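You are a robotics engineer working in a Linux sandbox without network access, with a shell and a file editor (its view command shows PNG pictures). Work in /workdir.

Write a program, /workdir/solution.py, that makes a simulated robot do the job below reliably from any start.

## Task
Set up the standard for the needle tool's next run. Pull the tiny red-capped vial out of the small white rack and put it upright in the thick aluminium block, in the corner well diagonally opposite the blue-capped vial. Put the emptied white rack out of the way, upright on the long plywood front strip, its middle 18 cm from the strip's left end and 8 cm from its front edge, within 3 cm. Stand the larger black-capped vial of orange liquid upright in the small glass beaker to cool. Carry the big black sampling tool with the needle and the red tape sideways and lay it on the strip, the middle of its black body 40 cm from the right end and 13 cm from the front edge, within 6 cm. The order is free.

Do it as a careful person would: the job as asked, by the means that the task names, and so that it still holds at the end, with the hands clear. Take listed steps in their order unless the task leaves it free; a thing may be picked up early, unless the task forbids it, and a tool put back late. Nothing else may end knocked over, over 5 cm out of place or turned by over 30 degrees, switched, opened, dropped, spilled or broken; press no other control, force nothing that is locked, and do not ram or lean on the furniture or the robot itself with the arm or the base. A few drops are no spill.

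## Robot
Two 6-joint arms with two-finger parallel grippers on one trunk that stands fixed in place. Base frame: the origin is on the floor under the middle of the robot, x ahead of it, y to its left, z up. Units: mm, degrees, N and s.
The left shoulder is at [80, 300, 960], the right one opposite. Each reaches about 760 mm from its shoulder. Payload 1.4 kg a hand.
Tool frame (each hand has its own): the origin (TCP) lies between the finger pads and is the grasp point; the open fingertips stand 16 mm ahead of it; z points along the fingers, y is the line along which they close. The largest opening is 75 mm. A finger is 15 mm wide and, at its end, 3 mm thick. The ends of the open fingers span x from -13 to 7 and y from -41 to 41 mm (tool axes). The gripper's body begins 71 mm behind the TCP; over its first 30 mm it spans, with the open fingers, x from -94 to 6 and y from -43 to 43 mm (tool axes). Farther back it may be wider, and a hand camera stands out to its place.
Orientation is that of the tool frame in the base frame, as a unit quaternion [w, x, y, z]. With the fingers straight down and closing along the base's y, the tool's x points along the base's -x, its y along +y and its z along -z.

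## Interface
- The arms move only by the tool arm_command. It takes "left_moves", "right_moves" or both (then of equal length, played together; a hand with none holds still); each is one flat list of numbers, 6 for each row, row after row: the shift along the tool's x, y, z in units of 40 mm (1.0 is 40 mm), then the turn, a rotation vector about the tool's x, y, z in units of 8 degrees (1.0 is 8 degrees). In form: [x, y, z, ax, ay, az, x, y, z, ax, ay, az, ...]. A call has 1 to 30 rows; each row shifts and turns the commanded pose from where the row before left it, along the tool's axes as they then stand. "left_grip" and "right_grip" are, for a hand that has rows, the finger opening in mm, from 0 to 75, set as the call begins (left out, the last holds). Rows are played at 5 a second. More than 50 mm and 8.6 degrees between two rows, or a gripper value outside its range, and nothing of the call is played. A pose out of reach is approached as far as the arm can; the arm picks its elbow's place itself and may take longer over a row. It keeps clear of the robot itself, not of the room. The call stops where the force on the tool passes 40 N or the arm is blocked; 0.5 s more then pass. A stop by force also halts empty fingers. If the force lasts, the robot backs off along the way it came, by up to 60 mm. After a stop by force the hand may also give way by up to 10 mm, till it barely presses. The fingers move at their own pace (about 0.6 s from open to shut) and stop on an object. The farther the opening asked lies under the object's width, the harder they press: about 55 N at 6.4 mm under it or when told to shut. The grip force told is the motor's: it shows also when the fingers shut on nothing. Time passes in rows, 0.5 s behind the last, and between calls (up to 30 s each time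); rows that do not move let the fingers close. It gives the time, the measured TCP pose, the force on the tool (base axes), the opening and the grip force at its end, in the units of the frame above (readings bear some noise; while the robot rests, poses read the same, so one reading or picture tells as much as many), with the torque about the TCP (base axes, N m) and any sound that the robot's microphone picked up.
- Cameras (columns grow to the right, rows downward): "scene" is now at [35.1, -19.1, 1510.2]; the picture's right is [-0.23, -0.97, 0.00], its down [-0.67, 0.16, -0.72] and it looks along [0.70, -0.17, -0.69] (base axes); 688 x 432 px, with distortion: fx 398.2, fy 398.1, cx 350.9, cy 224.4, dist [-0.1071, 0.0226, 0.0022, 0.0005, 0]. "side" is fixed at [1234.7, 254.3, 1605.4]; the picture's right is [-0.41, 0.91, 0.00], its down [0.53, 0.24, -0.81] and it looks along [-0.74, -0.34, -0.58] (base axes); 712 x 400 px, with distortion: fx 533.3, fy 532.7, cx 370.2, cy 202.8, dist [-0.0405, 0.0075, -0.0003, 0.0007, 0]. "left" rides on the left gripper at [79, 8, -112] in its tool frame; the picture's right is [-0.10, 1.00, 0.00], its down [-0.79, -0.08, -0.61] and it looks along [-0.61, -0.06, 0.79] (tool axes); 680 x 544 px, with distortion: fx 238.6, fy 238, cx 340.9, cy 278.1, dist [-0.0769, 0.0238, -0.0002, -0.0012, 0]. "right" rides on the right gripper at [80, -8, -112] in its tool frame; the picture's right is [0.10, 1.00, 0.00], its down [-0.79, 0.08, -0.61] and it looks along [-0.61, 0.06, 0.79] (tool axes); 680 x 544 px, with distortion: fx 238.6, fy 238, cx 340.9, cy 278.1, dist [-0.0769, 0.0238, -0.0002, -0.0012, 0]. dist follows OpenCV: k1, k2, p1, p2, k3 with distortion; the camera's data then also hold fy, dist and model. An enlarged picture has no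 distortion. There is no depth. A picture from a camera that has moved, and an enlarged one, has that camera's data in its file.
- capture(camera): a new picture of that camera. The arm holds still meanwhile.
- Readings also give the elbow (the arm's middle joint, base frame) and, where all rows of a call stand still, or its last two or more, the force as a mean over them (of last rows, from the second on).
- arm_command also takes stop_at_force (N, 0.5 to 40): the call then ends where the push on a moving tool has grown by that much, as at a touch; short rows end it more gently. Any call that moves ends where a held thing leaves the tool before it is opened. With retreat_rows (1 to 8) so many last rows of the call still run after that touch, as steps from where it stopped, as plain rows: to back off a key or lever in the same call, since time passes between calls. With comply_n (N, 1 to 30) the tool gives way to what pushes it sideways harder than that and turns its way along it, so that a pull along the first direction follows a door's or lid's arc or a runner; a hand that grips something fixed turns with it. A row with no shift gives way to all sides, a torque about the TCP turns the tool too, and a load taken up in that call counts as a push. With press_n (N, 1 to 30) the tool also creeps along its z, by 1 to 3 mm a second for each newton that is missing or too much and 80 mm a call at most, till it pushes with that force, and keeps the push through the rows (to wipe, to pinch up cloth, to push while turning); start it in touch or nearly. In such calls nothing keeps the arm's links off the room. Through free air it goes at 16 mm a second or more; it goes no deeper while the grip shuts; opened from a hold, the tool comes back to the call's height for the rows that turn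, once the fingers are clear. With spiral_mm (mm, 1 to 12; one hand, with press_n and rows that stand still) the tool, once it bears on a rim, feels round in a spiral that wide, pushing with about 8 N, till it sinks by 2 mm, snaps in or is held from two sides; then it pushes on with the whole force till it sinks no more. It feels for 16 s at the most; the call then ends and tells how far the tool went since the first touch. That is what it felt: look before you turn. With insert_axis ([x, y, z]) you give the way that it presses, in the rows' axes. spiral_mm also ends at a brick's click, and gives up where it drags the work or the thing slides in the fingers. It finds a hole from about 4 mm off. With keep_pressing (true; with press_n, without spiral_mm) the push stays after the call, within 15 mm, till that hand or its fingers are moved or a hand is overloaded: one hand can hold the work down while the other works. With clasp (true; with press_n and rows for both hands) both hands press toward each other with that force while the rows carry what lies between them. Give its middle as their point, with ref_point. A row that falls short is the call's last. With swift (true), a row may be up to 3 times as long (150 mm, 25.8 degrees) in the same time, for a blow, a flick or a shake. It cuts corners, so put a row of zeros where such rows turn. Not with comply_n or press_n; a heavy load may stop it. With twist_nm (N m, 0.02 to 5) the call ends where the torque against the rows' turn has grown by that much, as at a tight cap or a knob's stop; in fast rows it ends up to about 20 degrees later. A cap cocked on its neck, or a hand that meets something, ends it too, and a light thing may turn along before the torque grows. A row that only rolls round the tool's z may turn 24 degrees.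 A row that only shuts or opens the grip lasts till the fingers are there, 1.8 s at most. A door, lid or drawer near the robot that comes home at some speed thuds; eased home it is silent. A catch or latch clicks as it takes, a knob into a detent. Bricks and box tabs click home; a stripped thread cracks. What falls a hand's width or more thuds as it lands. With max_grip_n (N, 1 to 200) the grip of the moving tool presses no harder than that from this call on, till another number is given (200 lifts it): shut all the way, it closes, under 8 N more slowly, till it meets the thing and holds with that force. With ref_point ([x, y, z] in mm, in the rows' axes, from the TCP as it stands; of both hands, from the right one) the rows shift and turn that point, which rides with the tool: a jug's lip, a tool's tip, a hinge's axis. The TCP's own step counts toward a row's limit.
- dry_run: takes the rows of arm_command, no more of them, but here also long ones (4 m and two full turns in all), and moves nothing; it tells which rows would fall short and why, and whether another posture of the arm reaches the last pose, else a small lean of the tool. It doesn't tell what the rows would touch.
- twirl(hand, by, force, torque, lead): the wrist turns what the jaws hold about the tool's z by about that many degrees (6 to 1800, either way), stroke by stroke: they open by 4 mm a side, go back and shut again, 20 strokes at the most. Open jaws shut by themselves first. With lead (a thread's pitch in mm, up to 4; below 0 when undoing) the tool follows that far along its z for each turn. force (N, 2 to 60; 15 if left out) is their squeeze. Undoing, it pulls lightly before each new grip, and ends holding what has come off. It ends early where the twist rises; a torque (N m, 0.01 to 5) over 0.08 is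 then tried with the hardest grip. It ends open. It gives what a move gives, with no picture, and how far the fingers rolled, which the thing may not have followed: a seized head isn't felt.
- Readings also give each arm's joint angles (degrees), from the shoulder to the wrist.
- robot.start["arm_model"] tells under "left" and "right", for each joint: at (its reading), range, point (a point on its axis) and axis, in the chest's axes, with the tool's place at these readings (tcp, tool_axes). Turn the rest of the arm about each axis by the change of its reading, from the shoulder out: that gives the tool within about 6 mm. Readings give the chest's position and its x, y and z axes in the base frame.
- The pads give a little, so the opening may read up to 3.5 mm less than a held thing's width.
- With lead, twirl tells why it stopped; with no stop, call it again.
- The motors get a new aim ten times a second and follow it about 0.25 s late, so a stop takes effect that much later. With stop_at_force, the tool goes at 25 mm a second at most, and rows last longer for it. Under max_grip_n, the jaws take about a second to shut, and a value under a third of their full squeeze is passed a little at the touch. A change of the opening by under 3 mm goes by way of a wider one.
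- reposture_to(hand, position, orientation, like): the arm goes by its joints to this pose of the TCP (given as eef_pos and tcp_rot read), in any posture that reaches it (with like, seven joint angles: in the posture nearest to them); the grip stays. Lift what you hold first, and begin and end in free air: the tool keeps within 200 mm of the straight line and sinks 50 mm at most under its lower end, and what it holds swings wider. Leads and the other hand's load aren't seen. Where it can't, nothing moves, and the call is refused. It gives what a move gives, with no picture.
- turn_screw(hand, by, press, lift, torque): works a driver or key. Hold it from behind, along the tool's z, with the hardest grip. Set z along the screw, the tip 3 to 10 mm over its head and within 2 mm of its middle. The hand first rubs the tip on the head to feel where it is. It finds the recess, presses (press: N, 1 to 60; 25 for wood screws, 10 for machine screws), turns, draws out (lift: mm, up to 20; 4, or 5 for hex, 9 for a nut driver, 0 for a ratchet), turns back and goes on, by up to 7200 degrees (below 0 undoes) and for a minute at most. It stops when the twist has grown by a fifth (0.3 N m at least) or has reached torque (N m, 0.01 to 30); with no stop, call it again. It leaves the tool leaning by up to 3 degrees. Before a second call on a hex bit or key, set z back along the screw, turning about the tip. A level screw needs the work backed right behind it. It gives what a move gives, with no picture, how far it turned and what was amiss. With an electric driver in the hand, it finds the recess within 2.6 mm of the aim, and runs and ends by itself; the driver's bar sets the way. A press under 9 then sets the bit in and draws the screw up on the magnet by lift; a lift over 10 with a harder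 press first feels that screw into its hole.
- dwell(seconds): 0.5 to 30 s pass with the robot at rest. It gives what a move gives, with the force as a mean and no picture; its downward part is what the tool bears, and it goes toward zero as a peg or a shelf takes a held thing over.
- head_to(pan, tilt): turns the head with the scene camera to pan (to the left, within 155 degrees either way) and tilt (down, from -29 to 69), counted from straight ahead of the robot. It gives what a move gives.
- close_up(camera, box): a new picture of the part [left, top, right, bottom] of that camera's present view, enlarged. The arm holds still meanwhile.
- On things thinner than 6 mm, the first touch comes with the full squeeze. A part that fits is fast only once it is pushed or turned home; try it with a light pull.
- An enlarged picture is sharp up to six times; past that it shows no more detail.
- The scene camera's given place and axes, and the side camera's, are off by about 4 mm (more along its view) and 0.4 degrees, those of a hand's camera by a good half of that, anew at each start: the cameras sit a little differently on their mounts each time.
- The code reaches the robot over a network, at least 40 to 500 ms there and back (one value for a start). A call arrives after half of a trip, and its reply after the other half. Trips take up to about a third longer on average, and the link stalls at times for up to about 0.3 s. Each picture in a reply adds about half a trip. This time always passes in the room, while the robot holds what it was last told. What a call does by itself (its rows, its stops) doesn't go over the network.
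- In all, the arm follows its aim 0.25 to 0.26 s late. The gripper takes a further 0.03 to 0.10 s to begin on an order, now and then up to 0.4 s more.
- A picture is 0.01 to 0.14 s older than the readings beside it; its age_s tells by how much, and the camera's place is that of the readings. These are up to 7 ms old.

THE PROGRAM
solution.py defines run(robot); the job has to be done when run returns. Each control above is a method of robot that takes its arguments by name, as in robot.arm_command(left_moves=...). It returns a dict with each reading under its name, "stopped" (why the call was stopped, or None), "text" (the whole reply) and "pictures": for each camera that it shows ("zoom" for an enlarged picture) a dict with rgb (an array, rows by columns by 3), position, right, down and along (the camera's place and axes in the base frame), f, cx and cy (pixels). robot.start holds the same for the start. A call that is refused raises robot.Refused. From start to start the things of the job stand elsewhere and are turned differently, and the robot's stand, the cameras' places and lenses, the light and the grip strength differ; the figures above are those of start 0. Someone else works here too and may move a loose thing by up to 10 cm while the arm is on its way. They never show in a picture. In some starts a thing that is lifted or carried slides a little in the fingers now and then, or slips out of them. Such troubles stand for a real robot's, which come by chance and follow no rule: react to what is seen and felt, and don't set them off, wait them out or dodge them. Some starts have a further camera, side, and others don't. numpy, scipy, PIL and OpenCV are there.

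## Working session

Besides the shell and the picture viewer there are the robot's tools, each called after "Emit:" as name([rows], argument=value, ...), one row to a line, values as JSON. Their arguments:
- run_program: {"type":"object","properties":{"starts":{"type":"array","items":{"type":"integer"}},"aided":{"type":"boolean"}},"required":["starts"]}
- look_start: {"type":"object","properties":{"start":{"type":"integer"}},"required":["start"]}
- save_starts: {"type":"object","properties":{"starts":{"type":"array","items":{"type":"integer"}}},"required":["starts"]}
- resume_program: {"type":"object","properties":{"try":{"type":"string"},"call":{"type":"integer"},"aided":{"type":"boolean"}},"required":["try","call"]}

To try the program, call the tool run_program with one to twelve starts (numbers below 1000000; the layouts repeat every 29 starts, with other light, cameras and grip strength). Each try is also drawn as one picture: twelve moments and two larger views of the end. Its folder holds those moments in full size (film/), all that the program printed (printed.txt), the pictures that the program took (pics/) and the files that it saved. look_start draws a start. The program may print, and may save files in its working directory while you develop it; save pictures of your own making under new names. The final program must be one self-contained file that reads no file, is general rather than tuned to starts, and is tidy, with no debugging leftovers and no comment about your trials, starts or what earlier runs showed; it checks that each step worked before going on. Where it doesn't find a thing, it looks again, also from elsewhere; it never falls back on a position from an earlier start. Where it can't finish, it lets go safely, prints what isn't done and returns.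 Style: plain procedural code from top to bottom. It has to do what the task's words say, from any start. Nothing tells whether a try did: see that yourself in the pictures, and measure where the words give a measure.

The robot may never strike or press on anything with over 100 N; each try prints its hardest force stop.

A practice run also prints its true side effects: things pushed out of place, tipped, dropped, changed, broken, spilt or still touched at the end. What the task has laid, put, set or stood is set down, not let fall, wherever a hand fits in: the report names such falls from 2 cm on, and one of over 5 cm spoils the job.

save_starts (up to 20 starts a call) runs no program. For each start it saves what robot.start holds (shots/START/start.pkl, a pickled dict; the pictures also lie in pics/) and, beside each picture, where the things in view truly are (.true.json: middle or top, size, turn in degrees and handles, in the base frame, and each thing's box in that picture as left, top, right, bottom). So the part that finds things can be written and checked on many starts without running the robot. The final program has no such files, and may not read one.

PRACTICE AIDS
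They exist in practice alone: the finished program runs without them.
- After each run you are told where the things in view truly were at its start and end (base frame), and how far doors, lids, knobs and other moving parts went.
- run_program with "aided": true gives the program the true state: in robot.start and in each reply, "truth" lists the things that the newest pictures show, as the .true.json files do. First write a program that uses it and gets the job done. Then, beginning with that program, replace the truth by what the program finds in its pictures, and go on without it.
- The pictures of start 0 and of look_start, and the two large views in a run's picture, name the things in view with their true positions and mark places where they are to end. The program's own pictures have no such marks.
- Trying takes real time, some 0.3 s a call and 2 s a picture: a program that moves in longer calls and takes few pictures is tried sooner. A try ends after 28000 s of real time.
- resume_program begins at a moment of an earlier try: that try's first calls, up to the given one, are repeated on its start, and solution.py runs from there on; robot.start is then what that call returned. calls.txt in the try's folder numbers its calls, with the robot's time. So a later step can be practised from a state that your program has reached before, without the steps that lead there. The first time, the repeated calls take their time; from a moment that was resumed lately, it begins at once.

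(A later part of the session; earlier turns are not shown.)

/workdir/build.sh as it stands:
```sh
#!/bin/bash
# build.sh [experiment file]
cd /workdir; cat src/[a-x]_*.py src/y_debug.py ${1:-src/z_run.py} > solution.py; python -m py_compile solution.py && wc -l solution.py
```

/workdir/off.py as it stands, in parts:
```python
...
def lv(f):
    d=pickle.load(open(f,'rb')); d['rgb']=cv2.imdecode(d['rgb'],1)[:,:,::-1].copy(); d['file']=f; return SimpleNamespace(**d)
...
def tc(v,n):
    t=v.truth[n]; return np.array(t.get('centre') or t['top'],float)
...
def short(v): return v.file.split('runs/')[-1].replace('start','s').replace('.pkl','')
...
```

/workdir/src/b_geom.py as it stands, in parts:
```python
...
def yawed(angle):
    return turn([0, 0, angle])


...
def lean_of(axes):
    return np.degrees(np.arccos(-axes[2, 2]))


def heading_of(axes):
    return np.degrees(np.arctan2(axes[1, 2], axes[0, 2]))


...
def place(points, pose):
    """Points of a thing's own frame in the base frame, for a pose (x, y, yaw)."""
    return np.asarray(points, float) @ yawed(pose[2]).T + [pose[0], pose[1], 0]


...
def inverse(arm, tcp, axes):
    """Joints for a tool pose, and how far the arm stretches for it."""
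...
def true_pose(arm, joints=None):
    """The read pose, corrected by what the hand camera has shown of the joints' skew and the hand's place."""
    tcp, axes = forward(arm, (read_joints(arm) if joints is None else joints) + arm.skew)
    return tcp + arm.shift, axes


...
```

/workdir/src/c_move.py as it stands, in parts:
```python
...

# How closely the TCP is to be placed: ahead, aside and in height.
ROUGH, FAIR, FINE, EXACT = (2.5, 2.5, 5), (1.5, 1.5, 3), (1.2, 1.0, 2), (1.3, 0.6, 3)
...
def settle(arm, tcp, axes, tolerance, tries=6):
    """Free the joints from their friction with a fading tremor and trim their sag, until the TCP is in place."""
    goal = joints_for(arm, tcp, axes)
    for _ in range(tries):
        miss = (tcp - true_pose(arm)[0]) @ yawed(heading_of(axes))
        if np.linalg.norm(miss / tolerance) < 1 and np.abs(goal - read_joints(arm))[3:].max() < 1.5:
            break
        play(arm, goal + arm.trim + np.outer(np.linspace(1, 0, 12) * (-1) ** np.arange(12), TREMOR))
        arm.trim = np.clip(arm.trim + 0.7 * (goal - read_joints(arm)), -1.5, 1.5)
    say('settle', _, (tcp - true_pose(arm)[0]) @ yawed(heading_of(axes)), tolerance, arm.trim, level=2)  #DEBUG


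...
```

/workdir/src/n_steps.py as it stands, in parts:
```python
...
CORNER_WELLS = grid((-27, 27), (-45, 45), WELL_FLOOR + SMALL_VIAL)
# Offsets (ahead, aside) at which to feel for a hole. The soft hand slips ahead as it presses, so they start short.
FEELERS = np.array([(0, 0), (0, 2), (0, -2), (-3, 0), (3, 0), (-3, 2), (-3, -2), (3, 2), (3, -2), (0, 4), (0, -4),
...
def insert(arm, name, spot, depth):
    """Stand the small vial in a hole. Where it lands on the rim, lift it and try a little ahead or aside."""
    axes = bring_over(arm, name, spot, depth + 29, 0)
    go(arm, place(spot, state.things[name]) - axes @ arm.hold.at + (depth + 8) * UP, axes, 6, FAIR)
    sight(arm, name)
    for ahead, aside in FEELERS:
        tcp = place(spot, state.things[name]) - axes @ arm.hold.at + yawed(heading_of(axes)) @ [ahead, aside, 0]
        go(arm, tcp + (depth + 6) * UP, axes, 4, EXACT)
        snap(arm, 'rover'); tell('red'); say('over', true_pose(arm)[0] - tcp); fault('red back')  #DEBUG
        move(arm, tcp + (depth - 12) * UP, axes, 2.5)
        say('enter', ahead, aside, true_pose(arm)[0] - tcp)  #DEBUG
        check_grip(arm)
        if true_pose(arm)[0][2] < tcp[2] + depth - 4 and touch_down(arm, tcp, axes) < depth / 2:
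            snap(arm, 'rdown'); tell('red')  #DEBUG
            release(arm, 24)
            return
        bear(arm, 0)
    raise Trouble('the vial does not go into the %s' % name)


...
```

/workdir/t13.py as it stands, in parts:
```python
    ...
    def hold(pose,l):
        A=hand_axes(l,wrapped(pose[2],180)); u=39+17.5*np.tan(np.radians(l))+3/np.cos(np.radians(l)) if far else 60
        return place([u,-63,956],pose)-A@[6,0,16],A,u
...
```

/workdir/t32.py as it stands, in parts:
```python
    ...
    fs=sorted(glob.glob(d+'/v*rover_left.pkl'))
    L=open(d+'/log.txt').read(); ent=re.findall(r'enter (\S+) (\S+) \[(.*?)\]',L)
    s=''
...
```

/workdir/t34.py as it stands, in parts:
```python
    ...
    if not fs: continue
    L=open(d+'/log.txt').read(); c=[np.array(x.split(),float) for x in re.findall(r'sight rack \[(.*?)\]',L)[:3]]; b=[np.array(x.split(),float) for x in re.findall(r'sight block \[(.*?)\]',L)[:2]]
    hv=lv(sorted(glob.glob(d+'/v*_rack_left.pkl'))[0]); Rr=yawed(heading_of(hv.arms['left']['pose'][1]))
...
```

Emit:
resume_program(try="033_start115", call=83, aided=true)

```text
start 115: the program ran to its end; ended at 180 s after 3 calls; force stops 0; side effects: standard vial/cap is still touched; picture: runs/036_start115/film.png
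truly, at the start (base frame, mm): red-capped standard vial middle [467.0, 293.0, 926.0], turned -90.0 degrees; front right well of the vial block top [573.0, 95.0, 926.0], turned -90.0 degrees; reaction vial middle [480.0, 220.0, 942.0], turned -90.0 degrees; small beaker middle [503.0, 149.0, 944.0], turned 157.0 degrees; white vial rack middle [503.0, 275.0, 915.0], turned -90.0 degrees; plywood front strip top [571.0, -85.0, 907.0], turned -90.0 degrees; needle sampling tool middle [567.0, -144.0, 948.0], turned 0.0 degrees; vial cap middle [467.0, 293.0, 942.0], turned -90.0 degrees; reaction vial cap middle [480.0, 220.0, 975.0], turned -90.0 degrees; syringe plunger middle [514.0, -93.0, 931.0], slid to 0.0 (shut 0.0, open 30.0); solvent vial middle [550.0, -87.0, 961.0], turned 0.0 degrees; aluminum vial block middle [600.0, 140.0, 927.0], turned -90.0 degrees; sample vial middle [627.0, 185.0, 942.0], turned -90.0 degrees; vial cap middle [627.0, 185.0, 958.0], turned -90.0 degrees; solvent vial cap middle [550.0, -81.0, 961.0], turned 0.0 degrees; solvent vial middle [603.0, -87.0, 961.0], turned 0.0 degrees
truly, at the end (base frame, mm): red-capped standard vial middle [578.0, 94.0, 963.0], turned -145.0 degrees; front right well of the vial block top [573.0, 95.0, 926.0], turned -90.0 degrees; reaction vial middle [504.0, 148.0, 946.0], turned -88.0 degrees; small beaker middle [503.0, 148.0, 944.0], turned 158.0 degrees; white vial rack middle [503.0, 275.0, 915.0], turned -90.0 degrees; plywood front strip top [571.0, -85.0, 907.0], turned -90.0 degrees; needle sampling tool middle [567.0, -144.0, 948.0], turned 0.0 degrees; vial cap middle [578.0, 94.0, 979.0], turned -145.0 degrees; aluminum vial block middle [600.0, 140.0, 927.0], turned -90.0 degrees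; reaction vial cap middle [504.0, 148.0, 979.0], turned -88.0 degrees; vial cap middle [627.0, 185.0, 958.0], turned -90.0 degrees; sample vial middle [627.0, 185.0, 942.0], turned -90.0 degrees; solvent vial cap middle [550.0, -81.0, 961.0], turned 0.0 degrees; solvent vial cap middle [603.0, -81.0, 961.0], turned 0.0 degrees; solvent vial middle [550.0, -87.0, 961.0], turned 0.0 degrees; solvent vial middle [603.0, -87.0, 961.0], turned 0.0 degrees
truly, parts that move: syringe plunger slides from 0 (shut) to 30 (open) mm: 0 at the start, 0 to 0 on the way, 0 at the end
3.6], 'left_tcp_rot': [0.302, 0.464, 0.816, -0.164], 'left_wrist_force': [6.6, -1.5, 3.4], 'left_wrist_torque': [0.0, 0.01, -0.01], 'left_opening': 11.8, 'left_grip_force': 29.3, 'left_joint angles': [15.9, 48.1, 0.0, 40.6, 59.3, 64.3, -35.8], 'left_elbow': [267.3, 242.8, 1135.0]}
{'name': 'red-capped standard vial', 'centre': [578.0, 94.0, 963.0], 'size': [12.0, 12.0, 32.0], 'yaw': -145.0, 'tilt': 2, 'foot_top_z': [947.0, 979.0]}
{'name': 'front right well of the vial block', 'top': [573.0, 95.0, 926.0], 'size': [13.0, 13.0], 'yaw': -90.0}
{'name': 'reaction vial', 'centre': [504.0, 148.0, 946.0], 'size': [21.0, 21.0, 70.0], 'yaw': -88.0, 'tilt': 0, 'foot_top_z': [911.0, 981.0]}
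{'name': 'small beaker', 'centre': [503.0, 148.0, 944.0], 'size': [57.0, 56.0, 73.0], 'yaw': 158.0, 'tilt': 0, 'foot_top_z': [907.0, 980.0]}
{'name': 'white vial rack', 'centre': [503.0, 275.0, 915.0], 'size': [62.0, 98.0, 16.0], 'yaw': -90.0, 'tilt': 0, 'foot_top_z': [907.0, 923.0]}
{'name': 'plywood front strip', 'top': [571.0, -85.0, 907.0], 'size': [1240.0, 252.0], 'yaw': -90.0}
{'name': 'needle sampling tool', 'centre': [567.0, -144.0, 948.0], 'size': [236.0, 390.0, 83.0], 'yaw': 0.0, 'tilt': 0, 'foot_top_z': [907.0, 990.0]}
{'name': 'vial cap', 'centre': [578.0, 94.0, 979.0], 'size': [13.0, 12.0, 6.0], 'yaw': -145.0, 'tilt': 2, 'foot_top_z': [975.0, 982.0]}
{'name': 'aluminum vial block', 'centre': [600.0, 140.0, 927.0], 'size': [128.0, 86.0, 40.0], 'yaw': -90.0, 'tilt': 0, 'foot_top_z': [907.0, 947.0]}
{'name': 'reaction vial cap', 'centre': [504.0, 148.0, 979.0], 'size': [21.0, 21.0, 11.0], 'yaw': -88.0, 'tilt': 0, 'foot_top_z': [973.0, 984.0]}
{'name': 'vial cap', 'centre': [627.0, 185.0, 958.0], 'size': [13.0, 12.0, 6.0], 'yaw': -90.0, 'tilt': 0, 'foot_top_z': [955.0, 962.0]}
{'name': 'sample vial', 'centre': [627.0, 185.0, 942.0], 'size': [12.0, 12.0, 32.0], 'yaw': -90.0, 'tilt': 0, 'foot_top_z': [926.0, 958.0]}
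{'name': 'solvent vial cap', 'centre': [550.0, -81.0, 961.0], 'size': [27.0, 27.0, 89.0], 'yaw': 0.0, 'tilt': 90, 'foot_top_z': [946.0, 975.0]}
{'name': 'solvent vial cap', 'centre': [603.0, -81.0, 961.0], 'size': [27.0, 27.0, 89.0], 'yaw': 0.0, 'tilt': 90, 'foot_top_z': [946.0, 975.0]}
{'name': 'solvent vial', 'centre': [550.0, -87.0, 961.0], 'size': [28.0, 28.0, 94.0], 'yaw': 0.0, 'tilt': 90, 'foot_top_z': [946.0, 976.0]}
{'name': 'solvent vial', 'centre': [603.0, -87.0, 961.0], 'size': [28.0, 28.0, 94.0], 'yaw': 0.0, 'tilt': 90, 'foot_top_z': [946.0, 976.0]}
```

Emit:
resume_program(try="033_start115", call=92, aided=true)

```text
start 115: the program ran to its end; ended at 207 s after 3 calls; force stops 0; side effects: standard vial/cap is still touched; picture: runs/037_start115/film.png
truly, at the start (base frame, mm): red-capped standard vial middle [467.0, 293.0, 926.0], turned -90.0 degrees; front right well of the vial block top [573.0, 95.0, 926.0], turned -90.0 degrees; reaction vial middle [480.0, 220.0, 942.0], turned -90.0 degrees; small beaker middle [503.0, 149.0, 944.0], turned 157.0 degrees; white vial rack middle [503.0, 275.0, 915.0], turned -90.0 degrees; plywood front strip top [571.0, -85.0, 907.0], turned -90.0 degrees; needle sampling tool middle [567.0, -144.0, 948.0], turned 0.0 degrees; vial cap middle [467.0, 293.0, 942.0], turned -90.0 degrees; reaction vial cap middle [480.0, 220.0, 975.0], turned -90.0 degrees; syringe plunger middle [514.0, -93.0, 931.0], slid to 0.0 (shut 0.0, open 30.0); solvent vial middle [550.0, -87.0, 961.0], turned 0.0 degrees; aluminum vial block middle [600.0, 140.0, 927.0], turned -90.0 degrees; sample vial middle [627.0, 185.0, 942.0], turned -90.0 degrees; vial cap middle [627.0, 185.0, 958.0],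 turned -90.0 degrees; solvent vial cap middle [550.0, -81.0, 961.0], turned 0.0 degrees; solvent vial middle [603.0, -87.0, 961.0], turned 0.0 degrees
truly, at the end (base frame, mm): red-capped standard vial middle [576.0, 97.0, 965.0], turned -145.0 degrees; front right well of the vial block top [573.0, 95.0, 926.0], turned -90.0 degrees; reaction vial middle [504.0, 148.0, 946.0], turned -88.0 degrees; small beaker middle [503.0, 148.0, 944.0], turned 158.0 degrees; white vial rack middle [503.0, 275.0, 915.0], turned -90.0 degrees; plywood front strip top [571.0, -85.0, 907.0], turned -90.0 degrees; needle sampling tool middle [567.0, -144.0, 948.0], turned 0.0 degrees; vial cap middle [576.0, 97.0, 982.0], turned -145.0 degrees; aluminum vial block middle [600.0, 140.0, 927.0], turned -90.0 degrees; reaction vial cap middle [504.0, 148.0, 979.0], turned -88.0 degrees; vial cap middle [627.0, 185.0, 958.0], turned -90.0 degrees; sample vial middle [627.0, 185.0, 942.0], turned -90.0 degrees; solvent vial cap middle [550.0, -81.0, 961.0], turned 0.0 degrees; solvent vial cap middle [603.0, -81.0, 961.0], turned 0.0 degrees; solvent vial middle [550.0, -87.0, 961.0], turned 0.0 degrees; solvent vial middle [603.0, -87.0, 961.0], turned 0.0 degrees
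truly, parts that move: syringe plunger slides from 0 (shut) to 30 (open) mm: 0 at the start, 0 to 0 on the way, 0 at the end
.6], 'left_tcp_rot': [0.288, 0.463, 0.822, -0.166], 'left_wrist_force': [8.1, -1.9, 1.5], 'left_wrist_torque': [-0.05, 0.05, 0.01], 'left_opening': 11.8, 'left_grip_force': 29.3, 'left_joint angles': [15.7, 53.4, 0.0, 29.0, 67.5, 64.4, -36.0], 'left_elbow': [282.3, 238.8, 1117.0]}
{'name': 'red-capped standard vial', 'centre': [576.0, 97.0, 965.0], 'size': [12.0, 12.0, 32.0], 'yaw': -145.0, 'tilt': 0, 'foot_top_z': [949.0, 981.0]}
{'name': 'front right well of the vial block', 'top': [573.0, 95.0, 926.0], 'size': [13.0, 13.0], 'yaw': -90.0}
{'name': 'reaction vial', 'centre': [504.0, 148.0, 946.0], 'size': [21.0, 21.0, 70.0], 'yaw': -88.0, 'tilt': 0, 'foot_top_z': [911.0, 981.0]}
{'name': 'small beaker', 'centre': [503.0, 148.0, 944.0], 'size': [57.0, 56.0, 73.0], 'yaw': 158.0, 'tilt': 0, 'foot_top_z': [907.0, 980.0]}
{'name': 'white vial rack', 'centre': [503.0, 275.0, 915.0], 'size': [62.0, 98.0, 16.0], 'yaw': -90.0, 'tilt': 0, 'foot_top_z': [907.0, 923.0]}
{'name': 'plywood front strip', 'top': [571.0, -85.0, 907.0], 'size': [1240.0, 252.0], 'yaw': -90.0}
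{'name': 'needle sampling tool', 'centre': [567.0, -144.0, 948.0], 'size': [236.0, 390.0, 83.0], 'yaw': 0.0, 'tilt': 0, 'foot_top_z': [907.0, 990.0]}
{'name': 'vial cap', 'centre': [576.0, 97.0, 981.0], 'size': [13.0, 12.0, 6.0], 'yaw': -145.0, 'tilt': 0, 'foot_top_z': [978.0, 985.0]}
{'name': 'aluminum vial block', 'centre': [600.0, 140.0, 927.0], 'size': [128.0, 86.0, 40.0], 'yaw': -90.0, 'tilt': 0, 'foot_top_z': [907.0, 947.0]}
{'name': 'reaction vial cap', 'centre': [504.0, 148.0, 979.0], 'size': [21.0, 21.0, 11.0], 'yaw': -88.0, 'tilt': 0, 'foot_top_z': [973.0, 984.0]}
{'name': 'vial cap', 'centre': [627.0, 185.0, 958.0], 'size': [13.0, 12.0, 6.0], 'yaw': -90.0, 'tilt': 0, 'foot_top_z': [955.0, 962.0]}
{'name': 'sample vial', 'centre': [627.0, 185.0, 942.0], 'size': [12.0, 12.0, 32.0], 'yaw': -90.0, 'tilt': 0, 'foot_top_z': [926.0, 958.0]}
{'name': 'solvent vial cap', 'centre': [550.0, -81.0, 961.0], 'size': [27.0, 27.0, 89.0], 'yaw': 0.0, 'tilt': 90, 'foot_top_z': [946.0, 975.0]}
{'name': 'solvent vial cap', 'centre': [603.0, -81.0, 961.0], 'size': [27.0, 27.0, 89.0], 'yaw': 0.0, 'tilt': 90, 'foot_top_z': [946.0, 975.0]}
{'name': 'solvent vial', 'centre': [550.0, -87.0, 961.0], 'size': [28.0, 28.0, 94.0], 'yaw': 0.0, 'tilt': 90, 'foot_top_z': [946.0, 976.0]}
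{'name': 'solvent vial', 'centre': [603.0, -87.0, 961.0], 'size': [28.0, 28.0, 94.0], 'yaw': 0.0, 'tilt': 90, 'foot_top_z': [946.0, 976.0]}
```

Emit:
resume_program(try="033_start115", call=93, aided=true)

```text
start 115: the program ran to its end; ended at 214 s after 3 calls; force stops 0; side effects: standard vial/cap is still touched; picture: runs/038_start115/film.png
truly, at the start (base frame, mm): red-capped standard vial middle [467.0, 293.0, 926.0], turned -90.0 degrees; front right well of the vial block top [573.0, 95.0, 926.0], turned -90.0 degrees; reaction vial middle [480.0, 220.0, 942.0], turned -90.0 degrees; small beaker middle [503.0, 149.0, 944.0], turned 157.0 degrees; white vial rack middle [503.0, 275.0, 915.0], turned -90.0 degrees; plywood front strip top [571.0, -85.0, 907.0], turned -90.0 degrees; needle sampling tool middle [567.0, -144.0, 948.0], turned 0.0 degrees; vial cap middle [467.0, 293.0, 942.0], turned -90.0 degrees; reaction vial cap middle [480.0, 220.0, 975.0], turned -90.0 degrees; syringe plunger middle [514.0, -93.0, 931.0], slid to 0.0 (shut 0.0, open 30.0); solvent vial middle [550.0, -87.0, 961.0], turned 0.0 degrees; aluminum vial block middle [600.0, 140.0, 927.0], turned -90.0 degrees; sample vial middle [627.0, 185.0, 942.0], turned -90.0 degrees; vial cap middle [627.0, 185.0, 958.0], turned -90.0 degrees; solvent vial cap middle [550.0, -81.0, 961.0], turned 0.0 degrees; solvent vial middle [603.0, -87.0, 961.0], turned 0.0 degrees
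truly, at the end (base frame, mm): red-capped standard vial middle [581.0, 96.0, 963.0], turned -145.0 degrees; front right well of the vial block top [573.0, 95.0, 926.0], turned -90.0 degrees; reaction vial middle [504.0, 148.0, 946.0], turned -88.0 degrees; small beaker middle [503.0, 148.0, 944.0], turned 158.0 degrees; white vial rack middle [503.0, 275.0, 915.0], turned -90.0 degrees; plywood front strip top [571.0, -85.0, 907.0], turned -90.0 degrees; needle sampling tool middle [567.0, -144.0, 948.0], turned 0.0 degrees; vial cap middle [580.0, 96.0, 979.0], turned -145.0 degrees; aluminum vial block middle [600.0, 140.0, 927.0], turned -90.0 degrees; reaction vial cap middle [504.0, 148.0, 979.0], turned -88.0 degrees; vial cap middle [627.0, 185.0, 958.0], turned -90.0 degrees; sample vial middle [627.0, 185.0, 942.0], turned -90.0 degrees; solvent vial cap middle [603.0, -81.0, 961.0], turned 0.0 degrees; solvent vial cap middle [550.0, -81.0, 961.0], turned 0.0 degrees; solvent vial middle [603.0, -87.0, 961.0], turned 0.0 degrees; solvent vial middle [550.0, -87.0, 961.0], turned 0.0 degrees
truly, parts that move: syringe plunger slides from 0 (shut) to 30 (open) mm: 0 at the start, 0 to 0 on the way, 0 at the end
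83.7], 'left_tcp_rot': [0.302, 0.463, 0.817, -0.163], 'left_wrist_force': [6.2, -1.4, 3.5], 'left_wrist_torque': [0.02, 0.04, 0.0], 'left_opening': 11.8, 'left_grip_force': 29.3, 'left_joint angles': [15.7, 49.1, 0.0, 38.7, 60.2, 64.4, -35.9], 'left_elbow': [270.3, 241.8, 1132.0]}
{'name': 'red-capped standard vial', 'centre': [581.0, 96.0, 963.0], 'size': [12.0, 12.0, 32.0], 'yaw': -145.0, 'tilt': 2, 'foot_top_z': [947.0, 979.0]}
{'name': 'front right well of the vial block', 'top': [573.0, 95.0, 926.0], 'size': [13.0, 13.0], 'yaw': -90.0}
{'name': 'reaction vial', 'centre': [504.0, 148.0, 946.0], 'size': [21.0, 21.0, 70.0], 'yaw': -88.0, 'tilt': 0, 'foot_top_z': [911.0, 981.0]}
{'name': 'small beaker', 'centre': [503.0, 148.0, 944.0], 'size': [57.0, 56.0, 73.0], 'yaw': 158.0, 'tilt': 0, 'foot_top_z': [907.0, 980.0]}
{'name': 'white vial rack', 'centre': [503.0, 275.0, 915.0], 'size': [62.0, 98.0, 16.0], 'yaw': -90.0, 'tilt': 0, 'foot_top_z': [907.0, 923.0]}
{'name': 'plywood front strip', 'top': [571.0, -85.0, 907.0], 'size': [1240.0, 252.0], 'yaw': -90.0}
{'name': 'needle sampling tool', 'centre': [567.0, -144.0, 948.0], 'size': [236.0, 390.0, 83.0], 'yaw': 0.0, 'tilt': 0, 'foot_top_z': [907.0, 990.0]}
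{'name': 'vial cap', 'centre': [580.0, 96.0, 979.0], 'size': [13.0, 12.0, 6.0], 'yaw': -145.0, 'tilt': 2, 'foot_top_z': [975.0, 982.0]}
{'name': 'aluminum vial block', 'centre': [600.0, 140.0, 927.0], 'size': [128.0, 86.0, 40.0], 'yaw': -90.0, 'tilt': 0, 'foot_top_z': [907.0, 947.0]}
{'name': 'reaction vial cap', 'centre': [504.0, 148.0, 979.0], 'size': [21.0, 21.0, 11.0], 'yaw': -88.0, 'tilt': 0, 'foot_top_z': [973.0, 984.0]}
{'name': 'vial cap', 'centre': [627.0, 185.0, 958.0], 'size': [13.0, 12.0, 6.0], 'yaw': -90.0, 'tilt': 0, 'foot_top_z': [955.0, 962.0]}
{'name': 'sample vial', 'centre': [627.0, 185.0, 942.0], 'size': [12.0, 12.0, 32.0], 'yaw': -90.0, 'tilt': 0, 'foot_top_z': [926.0, 958.0]}
{'name': 'solvent vial cap', 'centre': [603.0, -81.0, 961.0], 'size': [27.0, 27.0, 89.0], 'yaw': 0.0, 'tilt': 90, 'foot_top_z': [946.0, 975.0]}
{'name': 'solvent vial cap', 'centre': [550.0, -81.0, 961.0], 'size': [27.0, 27.0, 89.0], 'yaw': 0.0, 'tilt': 90, 'foot_top_z': [946.0, 975.0]}
{'name': 'solvent vial', 'centre': [603.0, -87.0, 961.0], 'size': [28.0, 28.0, 94.0], 'yaw': 0.0, 'tilt': 90, 'foot_top_z': [946.0, 976.0]}
{'name': 'solvent vial', 'centre': [550.0, -87.0, 961.0], 'size': [28.0, 28.0, 94.0], 'yaw': 0.0, 'tilt': 90, 'foot_top_z': [946.0, 976.0]}
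```

```bash
cd /workdir && cat src/h_plan.py | sed -n 48,85p; cat > t35.py <<'E'
exec(open('off.py').read())
import re
for d in sorted(glob.glob('runs/0[23][0-9]_start*')):
    if not os.path.exists(d+'/log.txt'): continue
    vs=sorted(glob.glob(d+'/v*_rover_left.pkl'))
    if not vs: continue
    L=open(d+'/log.txt').read()
    ent=re.findall(r'enter (\S+) (\S+) \[(.*?)\]',L)
    v=lv(vs[0]); a=SimpleNamespace(**v.arms['left']); tcp,axes=a.pose
    j,s=inverse(a,tcp-a.shift,axes)
    try:
        e=(tc(v,'red-capped standard vial')-tc(v,'front right well of the vial block'))@yawed(j[0])
    except Exception: e=np.zeros(3)
    ov=re.findall(r'over \[(.*?)\]',L)
    sl=(np.array(ent[0][2].split(),float)-np.array(ov[0].split(),float))@yawed(j[0]) if ent else 0
    print(d[5:].replace('start','s').ljust(9),'tries',len(ent),'stretch %.0f lean %.0f head-swing %4.0f'%(s,lean_of(axes),heading_of(axes)-j[0]),'err(swing)',e,'slide',sl,ent[-1][:2] if len(ent)>1 else '')
E
python t35.py
```

```text
    camera = tcp + axes @ [79, 8 * arm.side, -112]
    return gap_to(camera + np.linspace(0, 1, 20)[:, None] * (point - camera), 'beaker').min()


def bearing(arm, point):
    return np.degrees(np.arctan2(point[1] - arm.root[1], point[0] - arm.root[0]))


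def best_heading(arm, point, target, headings, held_at, lean, width):
    """How well the hand can bring one of its points to a point in the room, and with which heading."""
    straight = bearing(arm, point)
    options = [(-np.inf, straight)]
    for heading in headings or straight + np.arange(-48, 49, 2):
        axes = hand_axes(lean, heading)
        tcp = point - axes @ held_at
        if reachable(arm, tcp, axes, MAX_STRETCH - 3) and reachable(arm, tcp + 30 * UP, axes):
            merit = min(clearance(arm, tcp, axes, width, target), 16) - 0.06 * abs(heading - straight)
            if target == 'block':
                merit += 0.4 * min(sight_line(arm, tcp + 20 * UP, axes, point - 11 * UP), 16)
            options.append((merit, heading))
    return max(options)


def best_hold(arm, visits, held_at, width, leans):
    """The merit, lean and first heading of the hold that best suits all visits (point, target, headings or None)."""
    options = []
    for lean in leans:
        merits, headings = zip(*(best_heading(arm, *visit, held_at, lean, width) for visit in visits))
        options.append((min(merits) + 0.3 * sum(merits) - 0.1 * abs(lean - 45), lean, headings[0]))
    say('hold', np.array(max(options)))  #DEBUG
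    return max(options)


def check_reach(merit):
    if not np.isfinite(merit):
        raise Trouble('it is out of reach')


023_s14   tries 1 stretch 507 lean 50 head-swing    1 err(swing) [ 1.3 -0.6 37. ] slide [ -2.4   0.2 -22.4] 
026_s1    tries 3 stretch 478 lean 48 head-swing   22 err(swing) [ 1.3 -0.6 45. ] slide [ 5.   0.4 -8.1] ('-2.20', '0')
026_s2    tries 1 stretch 511 lean 44 head-swing   33 err(swing) [ 0.9  0.4 42. ] slide [ -2.   -0.6 -22.5] 
026_s3    tries 1 stretch 498 lean 46 head-swing   -2 err(swing) [ 0.9  0.3 44. ] slide [ -0.6   0.3 -19.5] 
026_s4    tries 3 stretch 492 lean 44 head-swing  -14 err(swing) [ 1.9  0.6 41. ] slide [ 3.8 -0.5 -4.9] ('-2.20', '0')
026_s6    tries 1 stretch 509 lean 48 head-swing  -11 err(swing) [ 1.3 -0.6 44. ] slide [  0.3   1.7 -17. ] 
026_s8    tries 1 stretch 470 lean 42 head-swing    8 err(swing) [ 1.3 -0.5 43. ] slide [ -0.8  -0.5 -20.6] 
026_s9    tries 1 stretch 497 lean 44 head-swing   54 err(swing) [ 0.9  0.5 42. ] slide [ -1.3  -0.2 -19.6] 
027_s10   tries 2 stretch 501 lean 52 head-swing  -45 err(swing) [-0.5 -2.2 40. ] slide [ 2.5  0.5 -4. ] ('-3.70', '0')
027_s11   tries 1 stretch 498 lean 46 head-swing  -57 err(swing) [-1.4  1.7 45. ] slide [  0.6  -0.6 -20. ] 
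027_s12   tries 5 stretch 498 lean 48 head-swing   -1 err(swing) [-0.8  1.8 43. ] slide [ 4.5  0.2 -6.4] ('-1.50', '-1.60')
027_s13   tries 2 stretch 505 lean 50 head-swing  -23 err(swing) [ 0.1 -3.2 43. ] slide [ 2.7  1.  -7.3] ('-3.70', '0')
027_s15   tries 1 stretch 508 lean 53 head-swing  -10 err(swing) [-4.8  1.4 37. ] slide [ 2.4  1.2 -9.7] 
027_s16   tries 1 stretch 463 lean 44 head-swing   -0 err(swing) [ 0.4 -0.9 43. ] slide [  0.1   0.3 -20.5] 
027_s17   tries 1 stretch 509 lean 52 head-swing  -54 err(swing) [-0.2  1.  45. ] slide [ -0.8  -1.6 -22.9] 
027_s18   tries 1 stretch 498 lean 44 head-swing   32 err(swing) [-0.3 -2.2 42. ] slide [  0.4   1.6 -19.6] 
027_s19   tries 5 stretch 486 lean 44 head-swing  -19 err(swing) [-1.6  2.7 40. ] slide [ 5.3  0.1 -3.5] ('-1.50', '-1.60')
027_s20   tries 1 stretch 468 lean 44 head-swing    0 err(swing) [-0.9 -0.4 41. ] slide [  0.2  -1.7 -19.1] 
027_s21   tries 1 stretch 501 lean 40 head-swing   -6 err(swing) [ 0.3 -0.9 43. ] slide [ -0.2   0.5 -17.5] 
027_s22   tries 1 stretch 485 lean 44 head-swing  -13 err(swing) [ 0.2 -1.  45. ] slide [  0.1  -0.7 -12.5] 
028_s20   tries 2 stretch 464 lean 44 head-swing   -0 err(swing) [-1.8 -0.9 45. ] slide [  1.4  -1.  -28.4] ('-2.50', '0')
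028_s22   tries 3 stretch 476 lean 46 head-swing  -13 err(swing) [-1.2  0.7 46. ] slide [  0.6   1.  -29.5] ('-2.50', '1.80')
028_s7    tries 2 stretch 395 lean 49 head-swing    1 err(swing) [-22.5 322.6  18. ] slide [ 2.3 -2.   2.6] ('-2.50', '1.80')
030_s23   tries 6 stretch 487 lean 50 head-swing   25 err(swing) [-2.8 -3.4 43. ] slide [ 4.4  0.3 -6.9] ('-2.50', '3.60')
030_s24   tries 1 stretch 479 lean 40 head-swing   -6 err(swing) [-3.5  0.9 41. ] slide [  2.9  -0.  -13.3] 
030_s25   tries 2 stretch 495 lean 44 head-swing   29 err(swing) [-1.2 -2.6 44. ] slide [ 4.5 -0.  -7.5] ('-2.50', '1.80')
030_s26   tries 4 stretch 500 lean 54 head-swing  -44 err(swing) [-2.6  2.5 42. ] slide [ 2.7  0.2 -5.3] ('0.50', '0')
030_s27   tries 1 stretch 474 lean 56 head-swing  -59 err(swing) [-1.3  1.8 45. ] slide [  0.1  -0.2 -20.7] 
030_s28   tries 1 stretch 485 lean 40 head-swing    4 err(swing) [-3.2 -0.2 41. ] slide [  1.9   0.6 -13.7] 
030_s29   tries 1 stretch 502 lean 50 head-swing   18 err(swing) [-2.7 -1.4 44. ] slide [  1.7   0.3 -13.4] 
030_s34   tries 1 stretch 450 lean 46 head-swing  -57 err(swing) [-1.   3.9 44. ] slide [ -0.8  -2.4 -16.4] 
030_s36   tries 1 stretch 501 lean 50 head-swing    9 err(swing) [-2.7 -1.3 39. ] slide [  2.    1.3 -16.2] 
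030_s43   tries 5 stretch 502 lean 52 head-swing  -15 err(swing) [ 2.2 -0.4 41. ] slide [ 5.1 -0.  -4.2] ('-5.50', '0')
030_s45   tries 1 stretch 453 lean 46 head-swing    0 err(swing) [ 0.  0. 42.] slide [ -0.    0.6 -18.2] 
030_s49   tries 1 stretch 456 lean 46 head-swing    1 err(swing) [-2.2  2.3 44. ] slide [  0.4  -0.  -18.8] 
032_s102  tries 1 stretch 505 lean 54 head-swing   -8 err(swing) [-0.6 -1.3 41. ] slide [-0.   0.3 -9.9] 
032_s104  tries 3 stretch 501 lean 52 head-swing  -51 err(swing) [ 1.6  2.3 45. ] slide [ 3.2 -0.  -9.1] ('-1.80', '-2.00')
032_s108  tries 1 stretch 499 lean 40 head-swing   -3 err(swing) [ 0.3 -0.9 44. ] slide [ -1.    0.6 -19.1] 
034_s115  tries 1 stretch 510 lean 40 head-swing  -40 err(swing) [ 0.  0. 46.] slide [  0.9  -0.7 -20.2] 
034_s123  tries 1 stretch 503 lean 52 head-swing   23 err(swing) [-0.5  0.9 42. ] slide [  0.6  -0.5 -18.3] 
```

```bash
cd /workdir && cp -r src old/src_final_1 && python - <<'E'
import re
p='src/c_move.py'; s=open(p).read()
assert "miss = (tcp - true_pose(arm)[0]) @ yawed(heading_of(axes))" in s
s=s.replace("miss = (tcp - true_pose(arm)[0]) @ yawed(heading_of(axes))","miss = (tcp - true_pose(arm)[0]) @ yawed(goal[0])")
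s=s.replace("# How closely the TCP is to be placed: ahead, aside and in height.","# How closely the TCP is to be placed: ahead along the arm, aside and in height.")
open(p,'w').write(s)
p='src/n_steps.py'; s=open(p).read()
old="        tcp = place(spot, state.things[name]) - axes @ arm.hold.at + yawed(heading_of(axes)) @ [ahead, aside, 0]\n"
assert old in s
s=s.replace(old,"        tcp = place(spot, state.things[name]) - axes @ arm.hold.at + yawed(arm.aim[0]) @ [ahead, aside, 0]\n")
s=s.replace("# Offsets (ahead, aside) at which to feel for a hole. The soft hand slips ahead as it presses, so they start short.","# Offsets (ahead along the arm, aside) at which to feel for a hole.\n# The soft arm slips ahead as it presses, so they start short.")
open(p,'w').write(s)
E
./build.sh
```

```text
1422 solution.py
```

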